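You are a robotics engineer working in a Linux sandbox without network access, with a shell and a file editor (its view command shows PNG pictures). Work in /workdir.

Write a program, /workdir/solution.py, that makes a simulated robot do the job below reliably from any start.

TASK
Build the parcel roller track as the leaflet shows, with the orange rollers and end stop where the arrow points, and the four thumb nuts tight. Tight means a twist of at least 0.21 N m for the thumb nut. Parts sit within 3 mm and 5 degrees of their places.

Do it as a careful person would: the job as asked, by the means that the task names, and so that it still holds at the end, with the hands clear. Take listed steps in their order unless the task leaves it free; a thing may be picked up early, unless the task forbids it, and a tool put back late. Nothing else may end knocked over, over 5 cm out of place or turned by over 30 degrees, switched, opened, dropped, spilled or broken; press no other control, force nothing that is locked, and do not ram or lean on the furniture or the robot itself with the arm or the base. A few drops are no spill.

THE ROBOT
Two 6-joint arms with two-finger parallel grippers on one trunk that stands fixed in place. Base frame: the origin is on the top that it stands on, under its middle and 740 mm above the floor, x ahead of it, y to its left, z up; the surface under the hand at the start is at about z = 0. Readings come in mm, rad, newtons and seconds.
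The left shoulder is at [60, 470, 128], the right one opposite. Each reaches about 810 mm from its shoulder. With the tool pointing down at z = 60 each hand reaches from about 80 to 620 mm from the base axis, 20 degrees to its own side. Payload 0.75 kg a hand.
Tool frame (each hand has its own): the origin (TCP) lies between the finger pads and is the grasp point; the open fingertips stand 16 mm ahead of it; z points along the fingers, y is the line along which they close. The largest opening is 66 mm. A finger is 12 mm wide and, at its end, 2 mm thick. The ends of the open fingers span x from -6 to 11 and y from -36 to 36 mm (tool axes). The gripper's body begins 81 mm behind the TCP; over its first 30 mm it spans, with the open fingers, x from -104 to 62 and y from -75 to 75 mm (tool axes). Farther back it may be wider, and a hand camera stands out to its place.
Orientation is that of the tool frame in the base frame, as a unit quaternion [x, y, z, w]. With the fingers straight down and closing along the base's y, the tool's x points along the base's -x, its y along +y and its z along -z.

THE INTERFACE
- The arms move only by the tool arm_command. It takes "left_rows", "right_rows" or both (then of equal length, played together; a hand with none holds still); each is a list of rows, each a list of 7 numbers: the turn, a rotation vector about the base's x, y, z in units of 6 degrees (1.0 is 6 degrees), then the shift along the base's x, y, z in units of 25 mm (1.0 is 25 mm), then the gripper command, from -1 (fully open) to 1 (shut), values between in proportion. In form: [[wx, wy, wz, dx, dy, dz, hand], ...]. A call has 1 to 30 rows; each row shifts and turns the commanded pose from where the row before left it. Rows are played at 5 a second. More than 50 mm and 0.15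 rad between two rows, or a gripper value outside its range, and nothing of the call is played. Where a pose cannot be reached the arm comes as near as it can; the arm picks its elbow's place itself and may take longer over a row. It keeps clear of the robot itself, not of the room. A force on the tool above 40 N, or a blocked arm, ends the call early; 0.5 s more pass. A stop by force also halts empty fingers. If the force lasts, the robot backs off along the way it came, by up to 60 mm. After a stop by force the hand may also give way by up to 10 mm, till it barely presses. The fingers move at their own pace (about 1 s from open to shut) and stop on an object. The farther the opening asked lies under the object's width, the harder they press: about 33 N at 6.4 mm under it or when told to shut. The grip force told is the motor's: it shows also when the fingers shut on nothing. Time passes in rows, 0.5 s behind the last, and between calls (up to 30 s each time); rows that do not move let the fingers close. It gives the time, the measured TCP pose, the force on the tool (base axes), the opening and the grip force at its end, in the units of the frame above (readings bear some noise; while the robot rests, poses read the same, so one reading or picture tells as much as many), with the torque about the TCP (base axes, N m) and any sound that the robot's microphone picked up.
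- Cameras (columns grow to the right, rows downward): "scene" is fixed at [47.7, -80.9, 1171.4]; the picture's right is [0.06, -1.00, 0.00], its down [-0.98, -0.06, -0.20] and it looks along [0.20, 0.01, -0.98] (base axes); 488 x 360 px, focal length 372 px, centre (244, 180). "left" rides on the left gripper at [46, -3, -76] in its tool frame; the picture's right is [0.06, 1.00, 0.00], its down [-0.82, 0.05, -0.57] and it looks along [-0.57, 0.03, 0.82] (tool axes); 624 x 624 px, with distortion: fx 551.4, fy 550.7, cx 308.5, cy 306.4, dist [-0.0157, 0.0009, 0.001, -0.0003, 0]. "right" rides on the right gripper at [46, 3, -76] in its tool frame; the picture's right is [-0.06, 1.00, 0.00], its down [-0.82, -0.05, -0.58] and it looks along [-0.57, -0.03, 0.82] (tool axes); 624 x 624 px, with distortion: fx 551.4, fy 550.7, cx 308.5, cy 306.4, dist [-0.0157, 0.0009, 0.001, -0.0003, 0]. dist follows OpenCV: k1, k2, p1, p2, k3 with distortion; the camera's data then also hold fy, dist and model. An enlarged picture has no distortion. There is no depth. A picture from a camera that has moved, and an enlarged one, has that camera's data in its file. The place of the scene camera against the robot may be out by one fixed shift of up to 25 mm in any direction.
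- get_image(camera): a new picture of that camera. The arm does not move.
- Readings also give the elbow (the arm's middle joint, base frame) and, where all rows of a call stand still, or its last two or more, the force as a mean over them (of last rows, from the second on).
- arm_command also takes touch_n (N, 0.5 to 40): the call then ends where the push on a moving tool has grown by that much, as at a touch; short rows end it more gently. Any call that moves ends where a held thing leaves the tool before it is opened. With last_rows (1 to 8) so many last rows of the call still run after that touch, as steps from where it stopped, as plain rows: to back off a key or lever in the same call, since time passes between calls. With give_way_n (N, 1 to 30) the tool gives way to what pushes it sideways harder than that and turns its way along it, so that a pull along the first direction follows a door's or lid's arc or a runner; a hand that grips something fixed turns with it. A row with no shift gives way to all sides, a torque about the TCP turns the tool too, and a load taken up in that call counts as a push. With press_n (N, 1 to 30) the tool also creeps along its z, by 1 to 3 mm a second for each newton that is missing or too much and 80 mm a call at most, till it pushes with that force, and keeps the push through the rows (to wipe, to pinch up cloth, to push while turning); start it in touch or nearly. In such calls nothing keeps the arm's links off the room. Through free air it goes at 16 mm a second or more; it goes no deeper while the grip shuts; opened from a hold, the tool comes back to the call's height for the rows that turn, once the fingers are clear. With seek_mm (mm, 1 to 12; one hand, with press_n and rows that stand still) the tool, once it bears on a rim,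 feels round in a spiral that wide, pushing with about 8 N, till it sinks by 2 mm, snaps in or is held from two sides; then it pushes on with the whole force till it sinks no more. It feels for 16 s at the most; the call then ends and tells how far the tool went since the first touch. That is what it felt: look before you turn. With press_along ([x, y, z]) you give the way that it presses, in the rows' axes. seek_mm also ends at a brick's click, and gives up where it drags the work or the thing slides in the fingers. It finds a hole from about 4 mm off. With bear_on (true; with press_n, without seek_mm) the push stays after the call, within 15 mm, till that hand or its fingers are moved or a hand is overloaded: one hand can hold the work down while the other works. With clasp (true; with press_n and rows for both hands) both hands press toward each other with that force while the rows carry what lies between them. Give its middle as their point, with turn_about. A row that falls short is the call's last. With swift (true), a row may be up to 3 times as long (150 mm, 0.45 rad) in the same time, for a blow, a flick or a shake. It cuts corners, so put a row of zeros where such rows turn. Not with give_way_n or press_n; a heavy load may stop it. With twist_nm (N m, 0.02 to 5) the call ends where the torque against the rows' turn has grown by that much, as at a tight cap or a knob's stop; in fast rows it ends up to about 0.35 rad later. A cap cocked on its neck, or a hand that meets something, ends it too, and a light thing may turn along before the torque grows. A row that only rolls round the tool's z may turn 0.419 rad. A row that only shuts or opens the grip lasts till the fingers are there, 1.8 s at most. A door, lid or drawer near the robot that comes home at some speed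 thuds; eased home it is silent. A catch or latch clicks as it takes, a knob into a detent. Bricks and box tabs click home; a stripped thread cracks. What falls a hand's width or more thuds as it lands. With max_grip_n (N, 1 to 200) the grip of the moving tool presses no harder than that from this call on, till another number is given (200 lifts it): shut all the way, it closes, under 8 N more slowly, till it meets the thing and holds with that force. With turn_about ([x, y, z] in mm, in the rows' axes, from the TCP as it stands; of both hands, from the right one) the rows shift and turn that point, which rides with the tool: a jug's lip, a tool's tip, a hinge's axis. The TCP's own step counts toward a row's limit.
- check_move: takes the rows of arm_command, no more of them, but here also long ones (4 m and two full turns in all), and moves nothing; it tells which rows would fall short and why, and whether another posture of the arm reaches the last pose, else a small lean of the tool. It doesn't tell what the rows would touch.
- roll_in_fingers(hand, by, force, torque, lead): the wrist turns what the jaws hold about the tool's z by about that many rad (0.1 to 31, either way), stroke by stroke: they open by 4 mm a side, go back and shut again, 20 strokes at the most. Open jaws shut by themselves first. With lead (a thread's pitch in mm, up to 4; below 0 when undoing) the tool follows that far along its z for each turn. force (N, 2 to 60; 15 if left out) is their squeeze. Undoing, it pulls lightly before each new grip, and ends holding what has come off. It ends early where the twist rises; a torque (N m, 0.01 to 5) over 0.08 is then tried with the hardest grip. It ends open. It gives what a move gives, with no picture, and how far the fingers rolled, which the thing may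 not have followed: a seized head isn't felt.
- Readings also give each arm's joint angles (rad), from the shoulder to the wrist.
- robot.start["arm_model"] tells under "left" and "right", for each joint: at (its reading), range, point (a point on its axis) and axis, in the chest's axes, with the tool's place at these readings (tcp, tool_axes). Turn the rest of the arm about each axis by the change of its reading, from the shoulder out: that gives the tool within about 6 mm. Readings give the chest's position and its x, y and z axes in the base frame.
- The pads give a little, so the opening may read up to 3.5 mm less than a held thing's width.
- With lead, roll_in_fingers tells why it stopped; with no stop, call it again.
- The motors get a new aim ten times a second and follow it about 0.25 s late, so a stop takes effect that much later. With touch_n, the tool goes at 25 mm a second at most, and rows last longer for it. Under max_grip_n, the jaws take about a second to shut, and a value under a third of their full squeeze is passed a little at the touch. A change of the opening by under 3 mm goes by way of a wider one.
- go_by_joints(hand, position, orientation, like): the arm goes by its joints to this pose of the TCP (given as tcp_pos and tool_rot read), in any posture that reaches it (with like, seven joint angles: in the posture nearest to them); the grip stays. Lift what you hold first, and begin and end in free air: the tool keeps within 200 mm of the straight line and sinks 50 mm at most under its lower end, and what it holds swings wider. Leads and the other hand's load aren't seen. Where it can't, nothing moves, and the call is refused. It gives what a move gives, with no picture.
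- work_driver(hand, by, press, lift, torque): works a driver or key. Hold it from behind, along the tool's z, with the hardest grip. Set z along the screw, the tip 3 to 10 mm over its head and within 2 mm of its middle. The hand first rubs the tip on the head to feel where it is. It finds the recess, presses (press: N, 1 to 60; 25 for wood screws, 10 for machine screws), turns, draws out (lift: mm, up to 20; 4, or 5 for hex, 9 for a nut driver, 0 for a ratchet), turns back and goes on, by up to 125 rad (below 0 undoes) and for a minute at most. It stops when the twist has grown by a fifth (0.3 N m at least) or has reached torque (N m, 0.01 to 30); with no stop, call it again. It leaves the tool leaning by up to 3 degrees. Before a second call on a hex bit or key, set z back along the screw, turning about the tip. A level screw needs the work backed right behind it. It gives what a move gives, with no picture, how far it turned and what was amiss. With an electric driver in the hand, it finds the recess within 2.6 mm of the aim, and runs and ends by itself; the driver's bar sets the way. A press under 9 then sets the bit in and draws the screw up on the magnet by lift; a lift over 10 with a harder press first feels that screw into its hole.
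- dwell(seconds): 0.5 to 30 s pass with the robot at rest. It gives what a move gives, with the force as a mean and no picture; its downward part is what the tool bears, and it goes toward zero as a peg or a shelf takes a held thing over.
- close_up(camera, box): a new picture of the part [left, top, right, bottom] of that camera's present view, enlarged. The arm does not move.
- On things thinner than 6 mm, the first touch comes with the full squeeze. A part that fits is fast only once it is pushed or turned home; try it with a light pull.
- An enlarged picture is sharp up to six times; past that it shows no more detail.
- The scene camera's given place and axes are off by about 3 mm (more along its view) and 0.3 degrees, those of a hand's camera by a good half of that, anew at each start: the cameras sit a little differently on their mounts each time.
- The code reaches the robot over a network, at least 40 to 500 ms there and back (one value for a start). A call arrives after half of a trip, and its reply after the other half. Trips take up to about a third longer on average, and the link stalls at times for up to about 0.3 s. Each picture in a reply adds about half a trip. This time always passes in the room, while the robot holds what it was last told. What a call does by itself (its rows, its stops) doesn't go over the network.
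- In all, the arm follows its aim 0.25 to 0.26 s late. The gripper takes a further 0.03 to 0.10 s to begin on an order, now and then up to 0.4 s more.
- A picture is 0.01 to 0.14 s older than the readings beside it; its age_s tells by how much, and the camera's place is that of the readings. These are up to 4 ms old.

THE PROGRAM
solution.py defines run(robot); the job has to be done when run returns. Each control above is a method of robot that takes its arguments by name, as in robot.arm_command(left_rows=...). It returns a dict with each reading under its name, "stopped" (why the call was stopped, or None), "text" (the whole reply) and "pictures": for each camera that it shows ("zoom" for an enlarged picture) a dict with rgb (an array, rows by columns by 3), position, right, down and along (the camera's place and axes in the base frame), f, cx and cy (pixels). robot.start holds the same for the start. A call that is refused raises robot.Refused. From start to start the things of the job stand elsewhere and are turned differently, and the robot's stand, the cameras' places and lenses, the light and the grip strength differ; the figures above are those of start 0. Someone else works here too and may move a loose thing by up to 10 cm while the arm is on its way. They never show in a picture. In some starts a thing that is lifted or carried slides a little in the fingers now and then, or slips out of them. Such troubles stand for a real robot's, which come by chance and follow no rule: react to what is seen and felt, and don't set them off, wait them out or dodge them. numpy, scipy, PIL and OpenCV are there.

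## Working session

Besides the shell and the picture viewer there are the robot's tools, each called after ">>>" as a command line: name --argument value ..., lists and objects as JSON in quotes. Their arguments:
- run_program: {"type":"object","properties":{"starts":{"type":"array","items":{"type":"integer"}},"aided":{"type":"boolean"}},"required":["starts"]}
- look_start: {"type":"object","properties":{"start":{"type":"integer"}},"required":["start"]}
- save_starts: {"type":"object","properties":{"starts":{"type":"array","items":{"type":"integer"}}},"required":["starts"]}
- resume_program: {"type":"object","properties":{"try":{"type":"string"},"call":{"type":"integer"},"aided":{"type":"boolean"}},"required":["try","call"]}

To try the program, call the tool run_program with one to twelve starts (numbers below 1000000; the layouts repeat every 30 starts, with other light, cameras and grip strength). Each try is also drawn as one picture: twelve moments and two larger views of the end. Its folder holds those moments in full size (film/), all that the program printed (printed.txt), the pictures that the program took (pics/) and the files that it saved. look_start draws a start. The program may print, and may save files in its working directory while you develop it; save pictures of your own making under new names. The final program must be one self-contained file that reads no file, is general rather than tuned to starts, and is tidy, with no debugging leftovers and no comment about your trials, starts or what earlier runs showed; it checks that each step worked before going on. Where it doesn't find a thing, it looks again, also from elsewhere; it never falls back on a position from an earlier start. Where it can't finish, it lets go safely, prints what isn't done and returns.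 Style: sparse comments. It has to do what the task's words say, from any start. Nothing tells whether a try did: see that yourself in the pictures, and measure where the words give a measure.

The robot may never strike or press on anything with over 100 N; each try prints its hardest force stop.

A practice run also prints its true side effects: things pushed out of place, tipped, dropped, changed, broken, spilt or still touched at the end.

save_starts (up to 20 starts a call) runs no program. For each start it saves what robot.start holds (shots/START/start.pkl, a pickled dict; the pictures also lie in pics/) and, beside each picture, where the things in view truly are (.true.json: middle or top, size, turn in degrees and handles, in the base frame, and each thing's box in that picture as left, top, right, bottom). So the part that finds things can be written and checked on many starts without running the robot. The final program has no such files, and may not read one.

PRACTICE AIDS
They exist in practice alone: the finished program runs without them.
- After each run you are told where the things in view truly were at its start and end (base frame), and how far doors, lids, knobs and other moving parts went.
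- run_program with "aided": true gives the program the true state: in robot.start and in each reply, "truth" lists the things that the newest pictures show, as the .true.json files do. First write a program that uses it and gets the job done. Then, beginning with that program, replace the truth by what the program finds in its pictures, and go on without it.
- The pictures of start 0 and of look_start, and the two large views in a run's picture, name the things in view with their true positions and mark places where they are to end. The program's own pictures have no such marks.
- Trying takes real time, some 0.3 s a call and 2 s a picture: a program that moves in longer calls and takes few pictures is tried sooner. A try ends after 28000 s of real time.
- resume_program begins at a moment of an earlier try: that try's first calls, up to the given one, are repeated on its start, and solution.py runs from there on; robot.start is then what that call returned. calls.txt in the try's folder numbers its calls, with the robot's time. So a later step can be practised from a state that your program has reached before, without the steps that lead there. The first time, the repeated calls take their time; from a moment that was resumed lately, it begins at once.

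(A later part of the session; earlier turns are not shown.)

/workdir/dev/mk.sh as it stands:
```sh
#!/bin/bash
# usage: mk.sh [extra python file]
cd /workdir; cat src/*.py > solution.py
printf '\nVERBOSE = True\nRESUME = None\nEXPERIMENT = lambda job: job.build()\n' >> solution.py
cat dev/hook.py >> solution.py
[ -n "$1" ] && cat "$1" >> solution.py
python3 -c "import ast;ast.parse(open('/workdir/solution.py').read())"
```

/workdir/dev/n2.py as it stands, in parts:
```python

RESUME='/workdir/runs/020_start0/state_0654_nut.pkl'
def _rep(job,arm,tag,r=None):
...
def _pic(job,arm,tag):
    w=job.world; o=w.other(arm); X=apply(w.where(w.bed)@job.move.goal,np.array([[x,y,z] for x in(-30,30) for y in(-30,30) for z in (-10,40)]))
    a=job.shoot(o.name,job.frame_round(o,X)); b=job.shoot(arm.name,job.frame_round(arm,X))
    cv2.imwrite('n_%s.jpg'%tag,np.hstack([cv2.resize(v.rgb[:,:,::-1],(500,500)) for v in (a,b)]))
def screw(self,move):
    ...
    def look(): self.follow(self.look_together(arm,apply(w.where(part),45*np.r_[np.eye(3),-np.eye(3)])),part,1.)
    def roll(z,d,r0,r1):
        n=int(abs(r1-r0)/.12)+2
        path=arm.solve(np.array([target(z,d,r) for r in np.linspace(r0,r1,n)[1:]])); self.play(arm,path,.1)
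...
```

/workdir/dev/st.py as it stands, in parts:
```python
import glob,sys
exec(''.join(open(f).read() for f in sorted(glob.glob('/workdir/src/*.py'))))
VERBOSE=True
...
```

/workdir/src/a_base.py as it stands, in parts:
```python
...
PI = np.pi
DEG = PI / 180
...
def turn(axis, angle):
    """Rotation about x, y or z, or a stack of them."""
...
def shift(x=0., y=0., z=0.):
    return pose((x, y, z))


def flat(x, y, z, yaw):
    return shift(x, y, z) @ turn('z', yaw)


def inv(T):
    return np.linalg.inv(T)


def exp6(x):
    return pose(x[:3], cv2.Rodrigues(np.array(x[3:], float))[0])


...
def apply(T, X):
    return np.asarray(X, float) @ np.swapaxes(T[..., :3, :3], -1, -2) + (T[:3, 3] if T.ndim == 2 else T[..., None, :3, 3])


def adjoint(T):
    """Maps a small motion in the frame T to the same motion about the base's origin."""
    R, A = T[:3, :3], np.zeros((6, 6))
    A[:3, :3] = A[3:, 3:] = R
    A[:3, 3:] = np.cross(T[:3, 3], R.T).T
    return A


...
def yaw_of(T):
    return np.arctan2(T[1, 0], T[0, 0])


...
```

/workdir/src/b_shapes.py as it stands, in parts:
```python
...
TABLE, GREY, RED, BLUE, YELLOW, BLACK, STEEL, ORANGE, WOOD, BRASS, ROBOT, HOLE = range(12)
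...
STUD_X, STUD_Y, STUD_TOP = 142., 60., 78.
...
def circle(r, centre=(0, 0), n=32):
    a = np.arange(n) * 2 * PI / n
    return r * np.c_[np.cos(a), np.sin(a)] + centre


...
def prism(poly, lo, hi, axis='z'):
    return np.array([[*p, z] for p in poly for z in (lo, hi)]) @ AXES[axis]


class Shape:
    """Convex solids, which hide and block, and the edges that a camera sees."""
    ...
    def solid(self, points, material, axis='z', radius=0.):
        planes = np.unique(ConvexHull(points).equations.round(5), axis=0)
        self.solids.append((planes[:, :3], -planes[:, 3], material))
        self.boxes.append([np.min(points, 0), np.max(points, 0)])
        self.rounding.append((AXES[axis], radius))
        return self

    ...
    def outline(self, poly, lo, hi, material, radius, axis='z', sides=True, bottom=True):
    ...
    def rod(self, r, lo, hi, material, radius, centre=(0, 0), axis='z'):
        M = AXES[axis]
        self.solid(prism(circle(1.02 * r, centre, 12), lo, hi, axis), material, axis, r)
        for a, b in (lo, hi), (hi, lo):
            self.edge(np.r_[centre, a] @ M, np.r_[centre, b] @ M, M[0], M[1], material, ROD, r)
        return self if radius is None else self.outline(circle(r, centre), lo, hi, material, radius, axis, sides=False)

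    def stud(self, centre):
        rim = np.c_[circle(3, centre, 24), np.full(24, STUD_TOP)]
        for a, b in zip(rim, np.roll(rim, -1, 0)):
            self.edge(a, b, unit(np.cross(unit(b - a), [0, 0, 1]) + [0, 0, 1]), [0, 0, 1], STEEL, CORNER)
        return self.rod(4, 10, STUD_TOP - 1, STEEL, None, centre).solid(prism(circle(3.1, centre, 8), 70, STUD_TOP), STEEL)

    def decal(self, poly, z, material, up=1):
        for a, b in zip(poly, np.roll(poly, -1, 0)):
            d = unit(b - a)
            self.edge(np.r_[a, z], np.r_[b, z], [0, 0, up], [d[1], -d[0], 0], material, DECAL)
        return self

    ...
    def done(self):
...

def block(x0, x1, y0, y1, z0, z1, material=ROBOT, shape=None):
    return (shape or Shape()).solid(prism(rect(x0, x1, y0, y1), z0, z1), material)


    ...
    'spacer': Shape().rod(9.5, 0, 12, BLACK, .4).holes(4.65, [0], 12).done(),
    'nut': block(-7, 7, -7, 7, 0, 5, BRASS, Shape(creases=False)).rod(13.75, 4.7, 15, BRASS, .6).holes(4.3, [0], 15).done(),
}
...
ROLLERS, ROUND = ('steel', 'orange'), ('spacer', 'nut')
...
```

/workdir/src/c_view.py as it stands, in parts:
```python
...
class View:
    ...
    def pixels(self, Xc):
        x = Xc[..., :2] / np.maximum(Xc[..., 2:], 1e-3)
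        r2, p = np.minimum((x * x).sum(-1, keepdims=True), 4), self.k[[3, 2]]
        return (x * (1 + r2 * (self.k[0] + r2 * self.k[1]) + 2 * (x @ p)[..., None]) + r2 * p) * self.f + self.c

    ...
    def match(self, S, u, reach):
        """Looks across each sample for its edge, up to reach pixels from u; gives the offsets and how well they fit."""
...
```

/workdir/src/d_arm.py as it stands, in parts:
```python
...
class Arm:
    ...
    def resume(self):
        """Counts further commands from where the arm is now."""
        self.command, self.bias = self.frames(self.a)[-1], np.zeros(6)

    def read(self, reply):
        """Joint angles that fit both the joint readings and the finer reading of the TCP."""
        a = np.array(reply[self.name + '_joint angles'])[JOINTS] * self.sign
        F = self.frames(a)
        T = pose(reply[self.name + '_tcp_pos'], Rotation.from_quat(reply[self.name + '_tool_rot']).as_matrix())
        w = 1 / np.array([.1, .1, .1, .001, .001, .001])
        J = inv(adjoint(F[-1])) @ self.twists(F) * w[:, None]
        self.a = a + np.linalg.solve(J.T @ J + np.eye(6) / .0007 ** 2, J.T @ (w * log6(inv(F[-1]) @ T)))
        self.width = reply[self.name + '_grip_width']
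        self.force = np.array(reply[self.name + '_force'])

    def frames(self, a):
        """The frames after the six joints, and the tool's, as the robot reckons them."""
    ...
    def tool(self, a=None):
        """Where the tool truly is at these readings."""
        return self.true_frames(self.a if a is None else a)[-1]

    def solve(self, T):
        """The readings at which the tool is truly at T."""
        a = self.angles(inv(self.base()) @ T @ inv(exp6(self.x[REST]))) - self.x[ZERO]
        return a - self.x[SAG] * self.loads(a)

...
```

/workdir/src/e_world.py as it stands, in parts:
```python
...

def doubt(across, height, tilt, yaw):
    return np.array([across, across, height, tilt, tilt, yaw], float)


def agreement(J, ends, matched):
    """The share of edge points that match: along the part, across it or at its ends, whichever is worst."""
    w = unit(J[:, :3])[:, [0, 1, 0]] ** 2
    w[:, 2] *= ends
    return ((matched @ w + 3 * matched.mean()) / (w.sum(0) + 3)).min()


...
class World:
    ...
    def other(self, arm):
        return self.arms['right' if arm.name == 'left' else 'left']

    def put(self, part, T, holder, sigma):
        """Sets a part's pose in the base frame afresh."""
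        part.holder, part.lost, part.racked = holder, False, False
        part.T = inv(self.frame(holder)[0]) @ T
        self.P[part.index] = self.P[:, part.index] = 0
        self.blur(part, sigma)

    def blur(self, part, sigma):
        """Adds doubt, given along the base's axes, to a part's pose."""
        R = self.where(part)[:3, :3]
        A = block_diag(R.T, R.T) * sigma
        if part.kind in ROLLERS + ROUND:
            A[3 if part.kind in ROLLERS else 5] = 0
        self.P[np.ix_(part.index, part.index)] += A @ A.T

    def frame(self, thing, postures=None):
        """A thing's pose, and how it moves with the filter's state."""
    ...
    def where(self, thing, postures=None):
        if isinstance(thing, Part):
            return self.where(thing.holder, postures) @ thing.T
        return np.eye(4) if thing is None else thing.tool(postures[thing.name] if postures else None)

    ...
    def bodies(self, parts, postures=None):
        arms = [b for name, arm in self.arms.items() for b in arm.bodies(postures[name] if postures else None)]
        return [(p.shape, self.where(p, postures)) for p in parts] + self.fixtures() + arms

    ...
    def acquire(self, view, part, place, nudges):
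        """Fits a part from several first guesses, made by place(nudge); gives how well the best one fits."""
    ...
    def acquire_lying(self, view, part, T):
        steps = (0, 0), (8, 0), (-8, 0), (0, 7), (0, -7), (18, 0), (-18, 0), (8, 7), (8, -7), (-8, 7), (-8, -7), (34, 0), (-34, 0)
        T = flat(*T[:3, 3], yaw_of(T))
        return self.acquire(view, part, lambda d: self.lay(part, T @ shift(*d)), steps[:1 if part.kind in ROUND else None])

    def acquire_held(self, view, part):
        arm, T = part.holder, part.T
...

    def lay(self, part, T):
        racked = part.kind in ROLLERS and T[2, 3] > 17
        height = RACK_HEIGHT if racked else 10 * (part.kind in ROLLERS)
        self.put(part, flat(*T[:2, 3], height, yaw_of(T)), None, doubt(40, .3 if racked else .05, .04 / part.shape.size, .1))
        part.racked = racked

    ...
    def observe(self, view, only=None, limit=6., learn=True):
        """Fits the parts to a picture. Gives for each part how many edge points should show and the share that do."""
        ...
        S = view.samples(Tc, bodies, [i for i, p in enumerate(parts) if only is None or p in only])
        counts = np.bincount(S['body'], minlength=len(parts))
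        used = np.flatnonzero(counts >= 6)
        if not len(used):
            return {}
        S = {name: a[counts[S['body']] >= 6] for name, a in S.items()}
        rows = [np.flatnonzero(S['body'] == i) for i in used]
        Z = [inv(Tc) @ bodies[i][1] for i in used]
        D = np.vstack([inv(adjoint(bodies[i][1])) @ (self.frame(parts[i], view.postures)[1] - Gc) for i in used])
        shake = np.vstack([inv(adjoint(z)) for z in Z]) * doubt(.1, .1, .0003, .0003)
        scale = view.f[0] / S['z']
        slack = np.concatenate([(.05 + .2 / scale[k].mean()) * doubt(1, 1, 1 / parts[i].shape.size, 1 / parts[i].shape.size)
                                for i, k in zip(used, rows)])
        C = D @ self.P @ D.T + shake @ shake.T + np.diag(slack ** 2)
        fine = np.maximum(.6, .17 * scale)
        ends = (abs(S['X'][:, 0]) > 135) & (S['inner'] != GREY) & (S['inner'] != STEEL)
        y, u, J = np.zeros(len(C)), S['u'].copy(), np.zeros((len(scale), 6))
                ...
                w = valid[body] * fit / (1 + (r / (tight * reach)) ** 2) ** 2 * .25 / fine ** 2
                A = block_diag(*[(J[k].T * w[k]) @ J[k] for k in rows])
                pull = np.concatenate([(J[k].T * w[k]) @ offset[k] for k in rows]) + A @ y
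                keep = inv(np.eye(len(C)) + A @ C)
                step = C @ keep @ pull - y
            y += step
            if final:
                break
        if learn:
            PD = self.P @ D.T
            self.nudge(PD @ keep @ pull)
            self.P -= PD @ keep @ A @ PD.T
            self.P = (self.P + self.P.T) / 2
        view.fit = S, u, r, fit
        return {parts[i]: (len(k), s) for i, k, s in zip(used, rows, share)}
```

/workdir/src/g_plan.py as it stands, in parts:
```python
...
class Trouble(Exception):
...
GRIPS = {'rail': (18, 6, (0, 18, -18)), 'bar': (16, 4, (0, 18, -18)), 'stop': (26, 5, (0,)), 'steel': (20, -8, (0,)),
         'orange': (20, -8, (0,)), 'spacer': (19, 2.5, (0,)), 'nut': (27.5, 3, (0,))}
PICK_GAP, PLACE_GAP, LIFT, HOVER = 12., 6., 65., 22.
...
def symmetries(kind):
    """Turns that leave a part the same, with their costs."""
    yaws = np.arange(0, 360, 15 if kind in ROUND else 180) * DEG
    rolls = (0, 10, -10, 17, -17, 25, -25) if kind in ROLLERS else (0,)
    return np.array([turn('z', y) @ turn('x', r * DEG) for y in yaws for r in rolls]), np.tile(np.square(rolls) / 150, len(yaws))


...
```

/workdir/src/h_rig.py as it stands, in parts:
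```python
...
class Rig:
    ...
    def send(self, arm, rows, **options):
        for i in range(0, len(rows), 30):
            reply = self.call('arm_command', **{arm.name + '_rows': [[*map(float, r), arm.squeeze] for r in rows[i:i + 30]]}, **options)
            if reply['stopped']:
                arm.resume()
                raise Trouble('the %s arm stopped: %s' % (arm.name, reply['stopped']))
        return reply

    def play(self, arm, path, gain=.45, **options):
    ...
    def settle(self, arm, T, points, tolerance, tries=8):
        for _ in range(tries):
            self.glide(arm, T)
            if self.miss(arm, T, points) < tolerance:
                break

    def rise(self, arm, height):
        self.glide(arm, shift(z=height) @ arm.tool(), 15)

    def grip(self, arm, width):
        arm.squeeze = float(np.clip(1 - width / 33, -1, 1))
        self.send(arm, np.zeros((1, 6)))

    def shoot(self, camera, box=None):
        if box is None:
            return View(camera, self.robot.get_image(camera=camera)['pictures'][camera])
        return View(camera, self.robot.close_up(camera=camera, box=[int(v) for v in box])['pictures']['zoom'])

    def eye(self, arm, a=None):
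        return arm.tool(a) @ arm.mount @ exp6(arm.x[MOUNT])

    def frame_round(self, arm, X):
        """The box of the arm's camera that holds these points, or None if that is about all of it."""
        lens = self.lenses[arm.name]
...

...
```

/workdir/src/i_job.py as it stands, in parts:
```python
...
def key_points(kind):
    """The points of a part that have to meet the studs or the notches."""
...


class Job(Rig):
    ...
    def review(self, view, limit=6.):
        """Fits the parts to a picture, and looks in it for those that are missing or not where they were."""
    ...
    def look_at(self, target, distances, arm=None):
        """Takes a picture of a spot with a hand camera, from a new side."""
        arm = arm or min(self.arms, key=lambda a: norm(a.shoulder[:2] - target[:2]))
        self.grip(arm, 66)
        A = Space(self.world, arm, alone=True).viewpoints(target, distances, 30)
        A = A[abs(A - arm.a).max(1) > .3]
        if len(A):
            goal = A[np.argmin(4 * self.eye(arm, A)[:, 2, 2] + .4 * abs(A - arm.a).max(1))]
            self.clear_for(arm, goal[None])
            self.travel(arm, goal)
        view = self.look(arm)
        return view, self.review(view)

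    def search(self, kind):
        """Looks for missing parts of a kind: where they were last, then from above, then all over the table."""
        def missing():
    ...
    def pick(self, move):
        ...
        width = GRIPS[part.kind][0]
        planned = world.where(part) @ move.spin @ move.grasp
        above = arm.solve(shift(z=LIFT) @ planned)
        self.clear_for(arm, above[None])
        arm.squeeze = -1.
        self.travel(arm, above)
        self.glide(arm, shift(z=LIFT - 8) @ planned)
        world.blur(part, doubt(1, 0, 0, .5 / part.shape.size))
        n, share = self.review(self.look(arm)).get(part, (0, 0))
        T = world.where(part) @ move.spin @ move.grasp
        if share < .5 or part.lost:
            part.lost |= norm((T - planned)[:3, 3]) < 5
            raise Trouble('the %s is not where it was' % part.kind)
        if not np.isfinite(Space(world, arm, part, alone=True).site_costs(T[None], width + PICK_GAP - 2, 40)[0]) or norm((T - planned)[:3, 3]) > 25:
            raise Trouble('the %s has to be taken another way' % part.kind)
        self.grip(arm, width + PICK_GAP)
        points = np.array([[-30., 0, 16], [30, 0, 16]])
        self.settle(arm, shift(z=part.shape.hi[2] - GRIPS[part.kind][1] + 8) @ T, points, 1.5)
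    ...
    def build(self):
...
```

View /workdir/view/a.png

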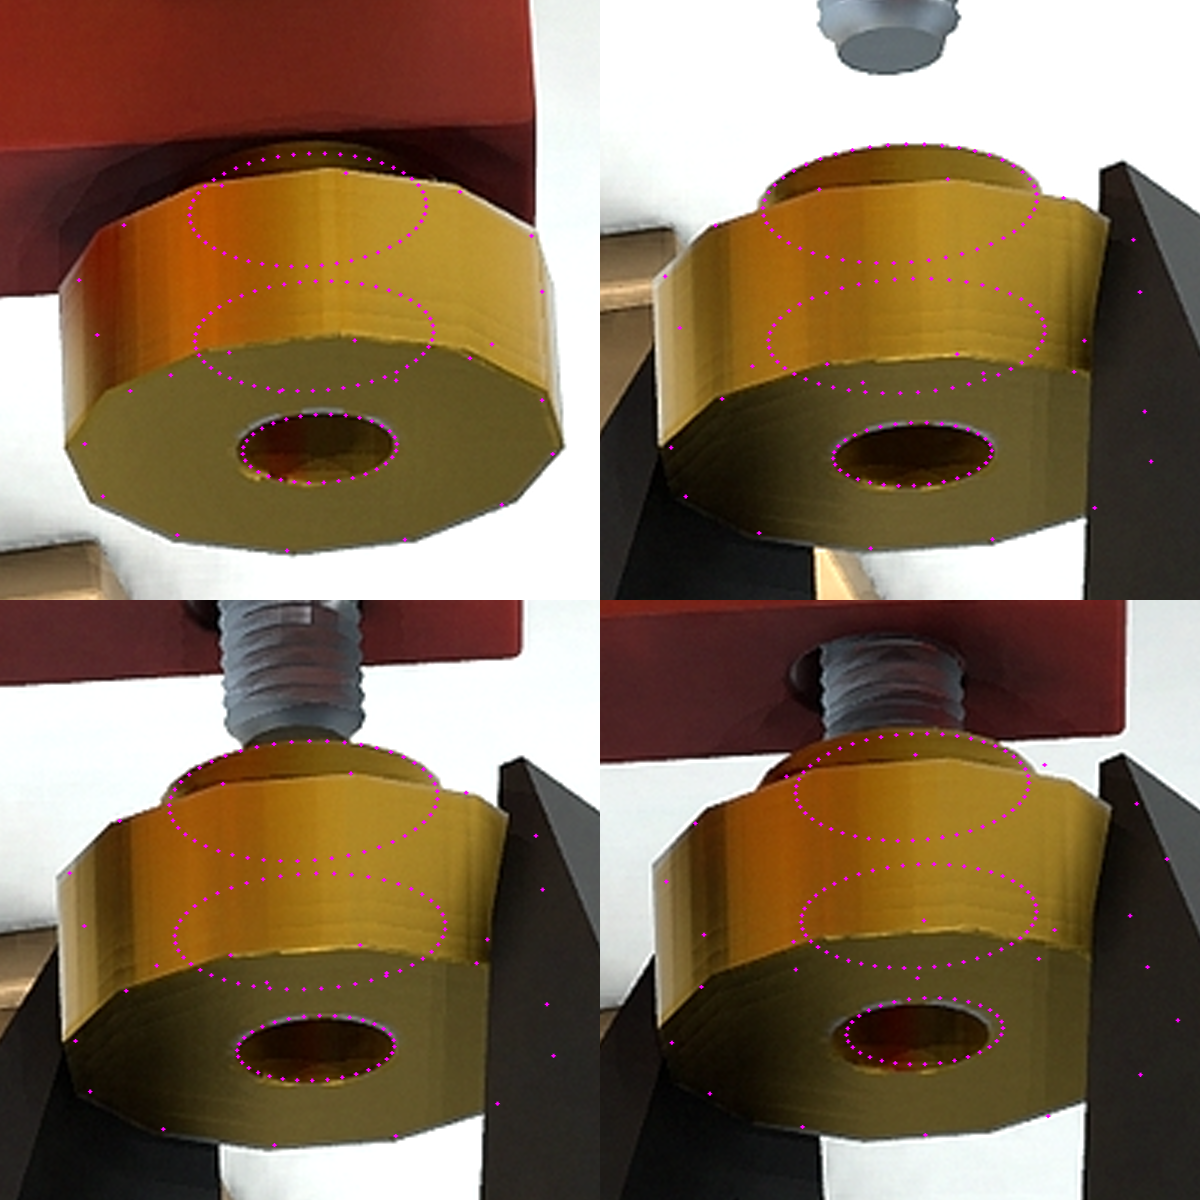

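```bash
cd /workdir; cat > dev/ed.py <<'E'
def sub(f,a,b):
    f='/workdir/src/'+f+'.py' if '/' not in f else f
    s=open(f).read(); assert s.count(a)==1,(f,a,s.count(a)); open(f,'w').write(s.replace(a,b))
def between(f,a,b,new):
    f='/workdir/src/'+f+'.py'
    s=open(f).read(); assert s.count(a)==1,(f,a,s.count(a)); i=s.index(a); j=s.index(b,i) if b else len(s); open(f,'w').write(s[:i]+new+s[j:])
E
python3 - <<'E'
exec(open('/workdir/dev/ed.py').read())
sub('b_shapes','''def block(x0''','''def nut_shape():
    head = circle(14, n=12) @ turn('z', 15 * DEG)[:2, :2]
    s = Shape(creases=False).solid(prism(head, 4.6, 15), BRASS, radius=14).outline(head, 4.6, 15, BRASS, .3)
    return s.rod(7.7, 0, 4.6, BRASS, .1).decal(circle(4.3), 15, HOLE).done()


def block(x0''')
between('b_shapes',"    'nut': block(-7","}\nCOUNT","    'nut': nut_shape(),\n")
sub('b_shapes',"self.rod(4, 10, STUD_TOP - 1, STEEL","self.rod(3.9, 10, STUD_TOP - 2, STEEL")
sub('e_world',"""        if part.kind in ROLLERS + ROUND:
            A[3""","""        if part.kind in ROLLERS + ('spacer',):
            A[3""")
sub('e_world',"""        steps = (0, 0), (8, 0), (-8, 0), (0, 7), (0, -7), (18, 0), (-18, 0), (8, 7), (8, -7), (-8, 7), (-8, -7), (34, 0), (-34, 0)
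        T = flat(*T[:3, 3], yaw_of(T))
        return self.acquire(view, part, lambda d: self.lay(part, T @ shift(*d)), steps[:1 if part.kind in ROUND else None])
""","""        steps = (0, 0), (8, 0), (-8, 0), (0, 7), (0, -7), (18, 0), (-18, 0), (8, 7), (8, -7), (-8, 7), (-8, -7), (34, 0), (-34, 0)
        nudges = {'nut': FACES, 'spacer': FACES[:1]}.get(part.kind, [shift(*d) for d in steps])
        T = flat(*T[:3, 3], yaw_of(T))
        return self.acquire(view, part, lambda D: self.lay(part, T @ D), nudges)
""")
sub('e_world',"""def doubt(across""","""FACES = turn('z', DEG * np.array([0, 10, -10]))


def doubt(across""")
# edge bias as a seventh unknown of each part
between('e_world',"        D = np.vstack([inv(adjoint(bodies","        if learn:\n","""        pad = np.eye(7, 6)
        D = np.vstack([pad @ inv(adjoint(bodies[i][1])) @ (self.frame(parts[i], view.postures)[1] - Gc) for i in used])
        shake = np.vstack([pad @ inv(adjoint(z)) for z in Z]) * doubt(.1, .1, .0003, .0003)
        scale = view.f[0] / S['z']
        # Each part has seven unknowns: its pose, and by how much glare and blur make it look wider.
        slack = np.concatenate([(.05 + .2 / scale[k].mean()) * np.r_[doubt(1, 1, *[1 / parts[i].shape.size] * 2), 1.3]
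                                for i, k in zip(used, rows)])
        C = D @ self.P @ D.T + shake @ shake.T + np.diag(slack ** 2)
        fine = np.maximum(.6, .17 * scale)
        ends = (abs(S['X'][:, 0]) > 135) & (S['inner'] != GREY) & (S['inner'] != STEEL)
        y, u, J = np.zeros(len(C)), S['u'].copy(), np.zeros((len(scale), 7))
        J[:, 6] = scale * (S['inner'] != S['outer']) * (S['inner'] != HOLE)
        body, valid, reach = np.searchsorted(used, S['body']), np.ones(len(used)), None
        for stage in range(7):
            spread = np.zeros(len(u))
            for b, k in enumerate(rows):
                own = slice(7 * b, 7 * b + 7)
                M = Z[b] @ exp6(y[own][:6])
                Xc = apply(M, S['X'][k])
                u[k] = view.pixels(Xc) + S['n'][k] * J[k, 6:] * y[own][6]
                g = S['n'][k] * view.f / Xc[:, 2:]
                g = np.c_[g, -(g * Xc[:, :2]).sum(1) / Xc[:, 2]] @ M[:3, :3]
                J[k, :6] = np.c_[g, np.cross(S['X'][k], g)]
                spread[k] = np.sqrt(((J[k] @ C[own, own]) * J[k]).sum(1))
            reach = np.clip(3 * spread + 2, 0, np.minimum(limit * scale + 2, 36)) if reach is None else .6 * reach
            final = (reach < 5 * fine).all() or stage == 6
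            reach = np.maximum(reach, 4 * fine)
            offset, fit = view.match(S, u, reach)
            step = np.zeros(len(C))
            for tight in .6, .4, .25, .18, .18, .18:
                r = offset - (J * step.reshape(-1, 7)[body]).sum(1)
                share = np.array([agreement(J[k], ends[k], (fit[k] > 0) & (abs(r[k]) < 1.5 * fine[k])) for k in rows])
                if final and tight < .2:
                    valid = share > .4
                w = valid[body] * fit / (1 + (r / (tight * reach)) ** 2) ** 2 * .25 / fine ** 2
                A = block_diag(*[(J[k].T * w[k]) @ J[k] for k in rows])
                pull = np.concatenate([(J[k].T * w[k]) @ offset[k] for k in rows]) + A @ y
                keep = inv(np.eye(len(C)) + A @ C)
                step = C @ keep @ pull - y
            y += step
            if final:
                break
""")
sub('g_plan',"np.arange(0, 360, 15 if kind in ROUND else 180)","np.arange(0, 360, {'spacer': 15, 'nut': 30}.get(kind, 180))")
sub('g_plan',"'nut': (27.5, 3, (0,))","'nut': (27, 3, (0,))")
sub('i_job',"""        n, share = self.review(self.look(arm)).get(part, (0, 0))
""","""        view = self.look(arm)
        if part.kind == 'nut':
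            world.turn_faces(view, part)
        n, share = self.review(view).get(part, (0, 0))
""")
sub('e_world',"""    def lay(self, part, T):""","""    def turn_faces(self, view, nut):
        \"\"\"Turns a nut until its twelve faces fit the picture best.\"\"\"
        T, shares = nut.T, []
        self.blur(nut, doubt(0, 0, 0, .08))
        for D in FACES:
            nut.T = T @ D
            shares.append(self.observe(view, [nut], learn=False).get(nut, (0, 0))[1])
        nut.T = T @ FACES[np.argmax(shares)]

    def lay(self, part, T):""")
sub('h_rig',"""            if reply['stopped']:
                arm.resume()
                raise Trouble('the %s arm stopped: %s' % (arm.name, reply['stopped']))
        return reply
""","""            if reply['stopped'] or 'press_n' in options:
                arm.resume()
            if reply['stopped'] and 'twist_nm' in options:
                break
            if reply['stopped']:
                raise Trouble('the %s arm stopped: %s' % (arm.name, reply['stopped']))
        return reply
""")
sub('h_rig',"""    def rise(self""","""    def roll(self, arm, by, step=.4, wait=0, **options):
        \"\"\"Turns the hand about its own axis.\"\"\"
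        n = int(abs(by) / step) + 1
        rows = [np.zeros(6)] * wait + [np.r_[arm.command[:3, 2] * by / n / (6 * DEG), 0, 0, 0]] * n
        arm.command = arm.command @ turn('z', by)
        return self.send(arm, rows, **options)

    def rise(self""")
sub('d_arm',"""        self.force = np.array(reply[self.name + '_force'])
""","""        self.force = np.array(reply[self.name + '_force'])
        self.twist = -np.array(reply[self.name + '_moment']) @ T[:3, 2]
""")
E
cat > dev/n3.py <<'E'

RESUME='/workdir/runs/020_start0/state_0654_nut.pkl'
def _rep(job,arm,tag,r=None):
    w=job.world; T=inv(w.where(w.bed)@job.move.goal)@(w.where(job.move.part) if arm.held else arm.tool()@inv(job.move.grasp))
    print('#',tag,'t%.1f'%job.robot.t,'nut',T[:3,3]+[0,0,68],'tilt',T[:2,2]/DEG,'a6 %.3f'%arm.a[5],'w',arm.width,'f',arm.force,'tw %.3f'%arm.twist, job.robot.last.get(arm.name+'_grip_force'), [l for l in job.robot.last['text'].split('\n') if not l.startswith(('left_','right_','chest','time'))])
def _pic(job,arm,tag):
    w=job.world; o=w.other(arm); X=apply(w.where(w.bed)@job.move.goal,np.array([[x,y,z] for x in(-30,30) for y in(-30,30) for z in (-10,40)]))
    a=job.shoot(o.name,job.frame_round(o,X)); b=job.shoot(arm.name,job.frame_round(arm,X))
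    cv2.imwrite('n_%s.jpg'%tag,np.hstack([cv2.resize(v.rgb[:,:,::-1],(500,500)) for v in (a,b)]))
def screw(self,move):
    arm,w,part=move.arm,self.world,move.part
    R=lambda t: _rep(self,arm,t)
    R('hover'); self.send(arm,np.zeros((6,6)),press_n=3); R('press')
    up=[float(v) for v in -arm.command[:3,2]]
    self.send(arm,np.zeros((2,6)),press_n=3,press_along=up); R('pull')
    self.settle(arm,w.where(w.bed)@shift(z=12.5)@move.end@inv(part.T),apply(part.T,key_points('nut')),.7); R('hover')
    self.send(arm,np.zeros((6,6)),press_n=3); R('press')
    self.roll(arm,2.,.2,press_n=3); R('turn'); _pic(self,arm,'0')
    z=w.where(part)[2,3]
    self.send(arm,np.zeros((2,6)),press_n=3,press_along=up); R('pull')
    if w.where(part)[2,3]>z+3: raise SystemExit
    lo,hi=-2.3,2.3; z=76.; self.grip(arm,36); arm.held=None; w.put(part,w.where(w.bed)@move.end,w.bed,doubt(1,1,.01,.01)); R('open')
    def back(to):
        self.roll(arm,to-arm.a[5]); R('back')
        a=arm.solve(w.where(w.bed)@shift(z=z-68)@move.end@move.grasp); a[5]=to
        self.settle(arm,arm.tool(a),np.zeros((1,3)),.8,4); R('set')
    for k in range(12):
        back(lo); self.grip(arm,24); R('grip')
        r=self.roll(arm,hi-lo,twist_nm=.1); R('fwd'); z-=(arm.a[5]-lo)*1.25/2/PI
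        self.grip(arm,36)
        if r['stopped']: break
    _pic(self,arm,'1'); print('# z',z); z=68
    back(-1.); self.grip(arm,0); R('hard')
    self.roll(arm,1.,.02,twist_nm=.28); R('tight')
    for k in range(16):
        self.roll(arm,.03*(1+k//8)); R('more')
    _pic(self,arm,'2')
    raise SystemExit
Job.screw=screw
def EXPERIMENT(job):
    job.world.bed.lost=False
    job.build()
E
dev/mk.sh dev/n3.py
```

```text
(no output)
```

>>> resume_program --try "020_start0" --call 654 --aided true

```text
start 0: the program ran to its end; ended at 998 s after 116 calls; force stops 0; side effects: track nut0 is still touched; picture: runs/024_start0/film.png
truly, at the start (base frame, mm): track bed middle [218.0, 5.0, 39.0], turned 80.0 degrees; notched rail middle [306.0, 244.0, 15.0], turned 179.0 degrees; guide bar middle [355.0, 298.0, 8.0], turned 4.0 degrees; spacer middle [356.0, 67.0, 6.0], turned -172.0 degrees; notched rail middle [329.0, -208.0, 15.0], turned -7.0 degrees; guide bar middle [381.0, -270.0, 8.0], turned 0.0 degrees; spacer middle [486.0, -307.0, 6.0], turned -76.0 degrees; end stop middle [464.0, 29.0, 12.0], turned 14.0 degrees; steel roller middle [257.0, 400.0, 24.0], turned 0.0 degrees; steel roller middle [257.0, -380.0, 24.0], turned 0.0 degrees; steel roller middle [369.0, 400.0, 24.0], turned 0.0 degrees; steel roller middle [371.0, -380.0, 24.0], turned 0.0 degrees; steel roller middle [425.0, 400.0, 24.0], turned 0.0 degrees; brake roller middle [315.0, 400.0, 24.0], turned 0.0 degrees; brake roller middle [313.0, -380.0, 24.0], turned 0.0 degrees; thumb nut middle [493.0, 162.0, 8.0], turned -48.0 degrees
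truly, at the end (base frame, mm): track bed middle [219.0, 5.0, 39.0], turned 80.0 degrees; notched rail middle [159.0, 17.0, 26.0], turned 80.0 degrees; guide bar middle [159.0, 17.0, 49.0], turned -100.0 degrees; spacer middle [360.0, 89.0, 6.0], turned 23.0 degrees; notched rail middle [277.0, -6.0, 26.0], turned 80.0 degrees; guide bar middle [277.0, -5.0, 49.0], turned 80.0 degrees; end stop middle [244.0, 145.0, 69.0], turned 80.0 degrees; steel roller middle [218.0, 5.0, 33.0], turned 79.0 degrees; steel roller middle [207.0, -65.0, 33.0], turned -101.0 degrees; steel roller middle [225.0, 40.0, 33.0], turned 79.0 degrees; steel roller middle [199.0, -101.0, 33.0], turned -100.0 degrees; steel roller middle [213.0, -30.0, 33.0], turned 79.0 degrees; brake roller middle [239.0, 111.0, 33.0], turned 79.0 degrees; brake roller middle [232.0, 77.0, 33.0], turned -101.0 degrees; thumb nut middle [184.0, 156.0, 76.0], turned 38.0 degrees; thumb nut middle [397.0, 158.0, 8.0], turned -150.0 degrees
66 -0.09 68.49] tilt [-0.15 -0.11] a6 -0.685 w 25.5 f [-1.3  1.   0.8] tw 0.541 32.9 ["left joints allow a turn about the tool's z of: [3.665, -2.443]"]
# more t991.4 nut [-0.56  0.35 68.53] tilt [-0.09 -0.39] a6 -0.642 w 25.3 f [-2.1  1.4 -1.1] tw 0.482 32.8 ["left joints allow a turn about the tool's z of: [3.491, -2.443]"]
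# more t992.1 nut [-0.46  0.92 68.51] tilt [-0.17 -0.42] a6 -0.581 w 26.1 f [-1.5  2.2  0.4] tw 0.522 33.0 ["left joints allow a turn about the tool's z of: [3.491, -2.443]"]
# more t992.9 nut [-0.02  1.59 68.54] tilt [-0.29 -0.62] a6 -0.519 w 26.2 f [-3.6  3.7  5.6] tw 0.491 33.1 ["left joints allow a turn about the tool's z of: [3.491, -2.618]"]
# more t993.7 nut [ 0.55  2.37 68.4 ] tilt [-0.44 -0.77] a6 -0.456 w 26.3 f [-3.2  4.3  6.2] tw 0.472 33.3 ["left joints allow a turn about the tool's z of: [3.316, -2.618]"]
# more t994.5 nut [ 1.08  2.85 68.45] tilt [-0.59 -0.94] a6 -0.382 w 26.6 f [-3.6  4.1  3. ] tw 0.403 33.0 ["left joints allow a turn about the tool's z of: [3.316, -2.618]"]
# more t995.2 nut [ 1.97  3.56 68.53] tilt [-0.71 -1.08] a6 -0.319 w 26.1 f [-2.9  3.8  5.8] tw 0.341 33.3 ["left joints allow a turn about the tool's z of: [3.316, -2.793]"]
# more t996.0 nut [ 2.17  3.73 68.54] tilt [-0.75 -1.21] a6 -0.286 w 26.1 f [-3.9  5.8  3.5] tw 0.670 32.8 ["left joints allow a turn about the tool's z of: [3.142, -2.793]"]
# more t996.8 nut [ 3.22  3.61 68.65] tilt [-0.9  -1.36] a6 -0.182 w 25.8 f [-5.3 10.2  7.9] tw 0.312 33.2 ["left joints allow a turn about the tool's z of: [3.142, -2.793]"]
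# more t997.7 nut [ 4.17  3.85 68.45] tilt [-1.15 -1.25] a6 -0.129 w 24.8 f [-5.6 10.7 10.5] tw 0.266 33.4 ["left joints allow a turn about the tool's z of: [3.142, -2.967]"]
Traceback (most recent call last):
  File "solution.py", line 1814, in run
    EXPERIMENT(JOB)
    ~~~~~~~~~~^^^^^
  File "solution.py", line 1861, in EXPERIMENT
    job.build()
    ~~~~~~~~~^^
  File "solution.py", line 1727, in build
    self.step(kind, self.open_goals(kind))
    ~~~~~~~~~^^^^^^^^^^^^^^^^^^^^^^^^^^^^^
  File "solution.py", line 1763, in g
    r = f(s, *a, **k)
  File "solution.py", line 1717, in step
    self.place(self.move)
    ~~~~~~~~~~^^^^^^^^^^^
  File "solution.py", line 1658, in place
    self.insert(move)
    ~~~~~~~~~~~^^^^^^
  File "solution.py", line 1632, in insert
    return self.screw(move)
           ~~~~~~~~~~^^^^^^
  File "solution.py", line 1857, in screw
    raise SystemExit
SystemExit

END call 770 t 997.7 cpu 4.917380544
```

```bash
cd /workdir; grep -E "^(#|  pick|   v|Try|   \[|\S*Error)" runs/024_start0/printed.txt | cut -c1-210
```

```text
  pick nut left at [494. 159.] cost 3.6 tilt 0 -> [142.  60.  68.]
   v657 l sh0.41 bed(218.8 2.9 79.86) nut 67:0.59 low:
   v666 l sh0.46 bed(218.8 2.9 79.86) nut 73:0.65 slid[ 0.65  0.67  1.44  0.11 -0.07 -0.  ] sd[0.83 0.55 0.85 1.22 1.18 1.2 ] low:
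   v672 l sh0.50 bed(218.8 2.8 79.89) nut 72:0.77 slid[ 0.79  0.6   1.28  0.1  -0.23  0.06] sd[0.59 0.36 0.81 1.23 1.18 1.22] low:ora0.00
   v671 r sh0.52 bed(218.9 2.8 79.89) nut 56:0.06 slid[ 0.8   0.56  1.27  0.1  -0.23  0.07] sd[0.58 0.35 0.8  1.23 1.18 1.22] low:nut0.06
   v676 l sh0.51 bed(218.9 2.8 79.89) nut 72:0.77 slid[ 1.61  0.37  0.58 -0.5  -2.28  0.67] sd[0.6  0.38 0.78 1.33 1.21 1.95] low:sto0.39 ora0.15
   v675 r sh0.59 bed(218.9 2.8 79.91) nut 59:0.47 slid[ 1.68  0.36  0.4  -0.5  -2.09  0.67] sd[0.47 0.33 0.29 1.01 0.97 1.9 ] low:nut0.47
# hover t882.3 nut [ 0.16 -0.06 80.36] tilt [0.01 0.05] a6 -2.043 w 24.9 f [ 1.3 -2.2  1. ] tw 0.001 33.4 ["left joints allow a turn about the tool's z of: [5.061, -0.873]"]
# press t884.1 nut [ 0.38  0.37 75.57] tilt [0.06 0.09] a6 -2.043 w 24.9 f [0.3 0.6 9.2] tw -0.001 32.9 ["left joints allow a turn about the tool's z of: [5.061, -0.873]"]
# pull t885.1 nut [ 0.72  0.54 76.74] tilt [-0.16 -0.03] a6 -2.042 w 24.9 f [ 1.6 -4.  -2.3] tw -0.028 32.8 ["left joints allow a turn about the tool's z of: [5.061, -0.873]"]
# hover t888.2 nut [ 0.28 -0.4  80.16] tilt [-0.24  0.02] a6 -2.037 w 24.9 f [-0.2  0.4  0.1] tw 0.040 32.9 ["left joints allow a turn about the tool's z of: [5.061, -0.873]"]
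# press t890.0 nut [ 0.56  0.07 75.84] tilt [-0.39 -0.03] a6 -2.036 w 24.9 f [-2.2  2.9 12.5] tw 0.018 33.0 ["left joints allow a turn about the tool's z of: [5.061, -0.873]"]
# turn t892.7 nut [-1.41  0.51 75.25] tilt [ 1.79 -1.23] a6 -0.033 w 25.1 f [-1.5  2.6  4.4] tw 0.052 33.0 ["left joints allow a turn about the tool's z of: [2.967, -2.967]"]
# pull t893.9 nut [-1.4   0.57 75.44] tilt [ 1.61 -1.35] a6 -0.031 w 25.1 f [ 0.7 -1.2 -6. ] tw 0.034 33.0 ["left joints allow a turn about the tool's z of: [2.967, -2.967]"]
# open t895.3 nut [-0.13  1.88 75.06] tilt [ 0.28 -2.04] a6 -0.029 w 35.9 f [-0.5  0.1 -0.7] tw -0.010 0.1 ["left joints allow a turn about the tool's z of: [2.967, -2.967]"]
# back t897.1 nut [ 2.98  2.37 76.66] tilt [-1.05 -2.18] a6 -2.299 w 35.9 f [-1.7  3.8 -0.5] tw -0.018 0.0 ["left joints allow a turn about the tool's z of: [5.236, -0.698]"]
# set t898.9 nut [ 0.11 -0.24 78.06] tilt [-0.8   0.03] a6 -2.306 w 35.9 f [ 2.1 -3.5 -0.6] tw -0.014 0.0 ["left joints allow a turn about the tool's z of: [5.236, -0.698]"]
# grip t899.9 nut [-0.25  0.55 77.46] tilt [-0.46 -0.14] a6 -2.302 w 26.5 f [ 1.5 -5.3  0.1] tw 0.044 9.7 ["left joints allow a turn about the tool's z of: [5.236, -0.698]"]
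# fwd t902.8 nut [-0.2   1.11 78.74] tilt [ 0.27 -0.66] a6 2.300 w 25.5 f [-0.1 -1.2  0.5] tw 0.022 7.5 ["left joints allow a turn about the tool's z of: [0.698, -5.236]"]
# back t906.9 nut [ 0.74  0.73 78.46] tilt [-0.35  0.05] a6 -2.316 w 35.3 f [ 0.5  0.5 -0.8] tw 0.023 0.1 ["left joints allow a turn about the tool's z of: [5.236, -0.698]"]
# set t910.0 nut [-0.21 -0.09 74.78] tilt [-0.09 -0.07] a6 -2.306 w 35.3 f [ 1.8 -4.3  0.1] tw -0.011 0.1 ["left joints allow a turn about the tool's z of: [5.236, -0.698]"]
# grip t911.0 nut [-0.23  0.6  74.88] tilt [-0.03 -0.02] a6 -2.313 w 26.3 f [ 1.8 -4.4  0.4] tw 0.026 9.4 ["left joints allow a turn about the tool's z of: [5.236, -0.698]"]
# fwd t913.9 nut [-0.25  1.81 75.06] tilt [ 0.82 -0.75] a6 2.300 w 25.6 f [ 0.7 -3.8  0.5] tw 0.051 7.8 ["left joints allow a turn about the tool's z of: [0.698, -5.236]"]
# back t917.9 nut [ 0.46  1.67 75.85] tilt [ 0.26 -0.  ] a6 -2.302 w 35.9 f [-0.3 -1.1 -1. ] tw 0.010 0.0 ["left joints allow a turn about the tool's z of: [5.236, -0.698]"]
# set t918.6 nut [-0.48 -0.44 73.81] tilt [-0.2   0.11] a6 -2.301 w 35.9 f [-1.2  3.3 -0.6] tw -0.020 0.1 ["left joints allow a turn about the tool's z of: [5.236, -0.698]"]
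# grip t919.6 nut [-0.43  0.67 73.58] tilt [-0.33  0.02] a6 -2.302 w 26.4 f [-3.7  4.1  1.7] tw 0.002 9.7 ["left joints allow a turn about the tool's z of: [5.236, -0.698]"]
# fwd t922.6 nut [ 0.05  2.07 73.14] tilt [-0.28 -1.04] a6 2.302 w 25.8 f [-2.2  2.9 -0.1] tw 0.061 7.7 ["left joints allow a turn about the tool's z of: [0.698, -5.236]"]
# back t926.5 nut [-0.49 -2.99 73.71] tilt [-0.21  0.2 ] a6 -2.304 w 35.4 f [-0.7  0.9 -0.9] tw 0.004 0.2 ["left joints allow a turn about the tool's z of: [5.236, -0.698]"]
# set t927.3 nut [-0.03 -0.1  73.43] tilt [-0.15 -0.15] a6 -2.304 w 35.4 f [ 2.  -4.1 -0.3] tw -0.014 0.1 ["left joints allow a turn about the tool's z of: [5.236, -0.698]"]
# grip t928.3 nut [-0.04  0.8  73.58] tilt [-0.04 -0.09] a6 -2.304 w 26.5 f [ 2.5 -4.9 -0.4] tw -0.034 12.3 ["left joints allow a turn about the tool's z of: [5.236, -0.698]"]
# fwd t931.8 nut [-0.25  0.44 74.6 ] tilt [ 1.11 -0.5 ] a6 2.300 w 25.7 f [ 2.2 -4.8 -1.8] tw 0.012 8.5 ["left joints allow a turn about the tool's z of: [0.698, -5.236]"]
# back t935.7 nut [ 1.55  2.29 74.23] tilt [ 0.36 -0.07] a6 -2.315 w 35.5 f [-0.3  0.4 -1.6] tw 0.021 0.1 ["left joints allow a turn about the tool's z of: [5.236, -0.698]"]
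# set t937.3 nut [ 0.49  0.47 72.4 ] tilt [-0.06 -0.05] a6 -2.302 w 35.5 f [-1.   3.7 -1.8] tw -0.007 0.1 ["left joints allow a turn about the tool's z of: [5.236, -0.698]"]
# grip t938.3 nut [ 0.38  0.09 72.28] tilt [-0.44  0.01] a6 -2.309 w 26.4 f [-1.7  3.7 -1. ] tw 0.050 12.4 ["left joints allow a turn about the tool's z of: [5.236, -0.698]"]
# fwd t941.2 nut [ 0.33  2.56 71.78] tilt [-0.25 -1.13] a6 2.300 w 25.6 f [-2.8  4.7  0.3] tw 0.030 10.0 ["left joints allow a turn about the tool's z of: [0.698, -5.236]"]
# back t945.2 nut [ 0.25 -0.88 71.34] tilt [-0.3  -0.03] a6 -2.309 w 35.5 f [-0.9  2.3 -0.3] tw 0.024 0.1 ["left joints allow a turn about the tool's z of: [5.236, -0.698]"]
# set t948.3 nut [-1.12  0.49 71.46] tilt [ 0.23 -0.03] a6 -2.301 w 35.5 f [ 1.2 -4.2 -0.7] tw -0.003 0.0 ["left joints allow a turn about the tool's z of: [5.236, -0.698]"]
# grip t949.5 nut [-0.89  0.63 71.77] tilt [0.45 0.06] a6 -2.301 w 25.9 f [ 0.9 -4.3 -0.9] tw -0.015 12.2 ["left joints allow a turn about the tool's z of: [5.236, -0.698]"]
# fwd t952.4 nut [-0.31  0.23 73.1 ] tilt [ 1.46 -0.57] a6 2.309 w 25.6 f [ 1.  -4.7 -1.4] tw 0.080 10.3 ["left joints allow a turn about the tool's z of: [0.698, -5.236]"]
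# back t956.4 nut [ 2.28  0.77 71.8 ] tilt [ 0.5  -0.01] a6 -2.312 w 35.7 f [ 0.2  2.1 -1.6] tw -0.017 0.0 ["left joints allow a turn about the tool's z of: [5.236, -0.698]"]
# set t958.0 nut [ 0.01 -0.21 70.51] tilt [-0.   -0.09] a6 -2.297 w 35.7 f [-0.8  3.6 -1. ] tw 0.002 0.0 ["left joints allow a turn about the tool's z of: [5.236, -0.698]"]
# grip t959.0 nut [-0.67  0.68 70.59] tilt [ 0.02 -0.28] a6 -2.302 w 26.2 f [-0.2  2.5 -0.2] tw -0.042 9.7 ["left joints allow a turn about the tool's z of: [5.236, -0.698]"]
# fwd t962.0 nut [-0.13  2.07 69.88] tilt [ 0.23 -1.28] a6 2.302 w 25.7 f [-1.   3.9  0.2] tw 0.060 7.2 ["left joints allow a turn about the tool's z of: [0.698, -5.236]"]
# back t965.9 nut [-1.49 -0.66 70.61] tilt [ 0.3  -0.31] a6 -2.298 w 35.6 f [-0.7  2.  -0.6] tw -0.008 0.0 ["left joints allow a turn about the tool's z of: [5.236, -0.698]"]
# set t966.7 nut [ 0.08 -0.43 69.79] tilt [-0.21  0.09] a6 -2.302 w 35.6 f [ 2.5 -5.1 -0.8] tw -0.003 0.1 ["left joints allow a turn about the tool's z of: [5.236, -0.698]"]
# grip t967.7 nut [ 0.45  0.66 69.67] tilt [-0.22  0.02] a6 -2.302 w 27.0 f [ 0.2 -3.6  0.9] tw 0.032 15.5 ["left joints allow a turn about the tool's z of: [5.236, -0.698]"]
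   [742] arm_command stopped=stopped in row 12 (left hand): the torque grew by the amount asked; the commanded pose is now the measured one | 
# fwd t971.4 nut [-0.38 -0.13 71.05] tilt [ 1.18 -0.54] a6 2.068 w 25.6 f [-0.1  1.   0.6] tw -0.171 10.3 ["left joints allow a turn about the tool's z of: [0.873, -5.061]", 'stopped in row 12 (left hand): the 
# z 68.72261229333256
# back t974.8 nut [ 1.5   1.19 70.73] tilt [-0.43 -1.47] a6 -0.986 w 35.4 f [-1.1  3.3 -0.7] tw 0.013 0.0 ["left joints allow a turn about the tool's z of: [4.014, -1.92]"]
# set t977.8 nut [ 0.47 -0.37 69.19] tilt [-0.56 -0.11] a6 -1.009 w 35.4 f [ 0.1 -1.9  1. ] tw 0.016 0.1 ["left joints allow a turn about the tool's z of: [4.014, -1.92]"]
# hard t978.8 nut [-0.37 -0.16 68.58] tilt [-0.33 -0.01] a6 -1.008 w 25.6 f [ 1.  -3.   4.4] tw 0.117 32.9 ["left joints allow a turn about the tool's z of: [4.014, -1.92]"]
   [752] arm_command stopped=stopped in row 13 (left hand): the torque grew by the amount asked; the commanded pose is now the measured one | 
# tight t985.2 nut [-0.63 -0.17 68.54] tilt [-0.2   0.08] a6 -0.830 w 25.5 f [-0.3 -0.1  2.1] tw 0.088 32.8 ["left joints allow a turn about the tool's z of: [3.84, -2.094]", 'stopped in row 13 (left hand): the
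# more t986.0 nut [-0.63 -0.04 68.48] tilt [-0.04 -0.11] a6 -0.824 w 25.5 f [-0.8 -1.6  2.6] tw 0.303 32.6 ["left joints allow a turn about the tool's z of: [3.84, -2.269]"]
# more t986.7 nut [-0.58 -0.   68.45] tilt [-0.06 -0.14] a6 -0.815 w 25.5 f [-1.3  1.1 -0.6] tw 0.404 32.8 ["left joints allow a turn about the tool's z of: [3.665, -2.269]"]
# more t987.5 nut [-0.67 -0.05 68.44] tilt [-0.09 -0.15] a6 -0.789 w 25.5 f [-0.9  0.8  0.6] tw 0.483 32.5 ["left joints allow a turn about the tool's z of: [3.665, -2.269]"]
# more t988.3 nut [-0.76 -0.08 68.45] tilt [-0.07 -0.15] a6 -0.759 w 25.5 f [-0.9  0.2 -0.3] tw 0.500 33.4 ["left joints allow a turn about the tool's z of: [3.665, -2.269]"]
# more t989.0 nut [-0.72 -0.03 68.5 ] tilt [-0.11 -0.15] a6 -0.735 w 25.5 f [-1.3  0.2  0.6] tw 0.501 32.6 ["left joints allow a turn about the tool's z of: [3.665, -2.269]"]
# more t989.8 nut [-0.65 -0.09 68.48] tilt [-0.16 -0.12] a6 -0.711 w 25.5 f [-1.2  0.2  0.4] tw 0.551 33.2 ["left joints allow a turn about the tool's z of: [3.665, -2.269]"]
# more t990.6 nut [-0.66 -0.09 68.49] tilt [-0.15 -0.11] a6 -0.685 w 25.5 f [-1.3  1.   0.8] tw 0.541 32.9 ["left joints allow a turn about the tool's z of: [3.665, -2.443]"]
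# more t991.4 nut [-0.56  0.35 68.53] tilt [-0.09 -0.39] a6 -0.642 w 25.3 f [-2.1  1.4 -1.1] tw 0.482 32.8 ["left joints allow a turn about the tool's z of: [3.491, -2.443]"]
# more t992.1 nut [-0.46  0.92 68.51] tilt [-0.17 -0.42] a6 -0.581 w 26.1 f [-1.5  2.2  0.4] tw 0.522 33.0 ["left joints allow a turn about the tool's z of: [3.491, -2.443]"]
# more t992.9 nut [-0.02  1.59 68.54] tilt [-0.29 -0.62] a6 -0.519 w 26.2 f [-3.6  3.7  5.6] tw 0.491 33.1 ["left joints allow a turn about the tool's z of: [3.491, -2.618]"]
# more t993.7 nut [ 0.55  2.37 68.4 ] tilt [-0.44 -0.77] a6 -0.456 w 26.3 f [-3.2  4.3  6.2] tw 0.472 33.3 ["left joints allow a turn about the tool's z of: [3.316, -2.618]"]
# more t994.5 nut [ 1.08  2.85 68.45] tilt [-0.59 -0.94] a6 -0.382 w 26.6 f [-3.6  4.1  3. ] tw 0.403 33.0 ["left joints allow a turn about the tool's z of: [3.316, -2.618]"]
# more t995.2 nut [ 1.97  3.56 68.53] tilt [-0.71 -1.08] a6 -0.319 w 26.1 f [-2.9  3.8  5.8] tw 0.341 33.3 ["left joints allow a turn about the tool's z of: [3.316, -2.793]"]
# more t996.0 nut [ 2.17  3.73 68.54] tilt [-0.75 -1.21] a6 -0.286 w 26.1 f [-3.9  5.8  3.5] tw 0.670 32.8 ["left joints allow a turn about the tool's z of: [3.142, -2.793]"]
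# more t996.8 nut [ 3.22  3.61 68.65] tilt [-0.9  -1.36] a6 -0.182 w 25.8 f [-5.3 10.2  7.9] tw 0.312 33.2 ["left joints allow a turn about the tool's z of: [3.142, -2.793]"]
# more t997.7 nut [ 4.17  3.85 68.45] tilt [-1.15 -1.25] a6 -0.129 w 24.8 f [-5.6 10.7 10.5] tw 0.266 33.4 ["left joints allow a turn about the tool's z of: [3.142, -2.967]"]
```

```bash
cd /workdir; python3 - <<'E'
import cv2,numpy as np
ims=[]
for n,c in (('0657_l',None),('0666_l',(305,240)),('0671_r',(340,300)),('0675_r',(340,300))):
    im=cv2.imread('runs/024_start0/v%s.jpg'%n); c=c or (305,300)
    ims.append(cv2.resize(cv2.convertScaleAbs(im[c[1]-150:c[1]+150,c[0]-150:c[0]+150],alpha=1.4),None,fx=2.4,fy=2.4,interpolation=cv2.INTER_CUBIC))
cv2.imwrite('view/a.png',np.vstack([np.hstack(ims[:2]),np.hstack(ims[2:])]))
E
```

```text
(no output)
```

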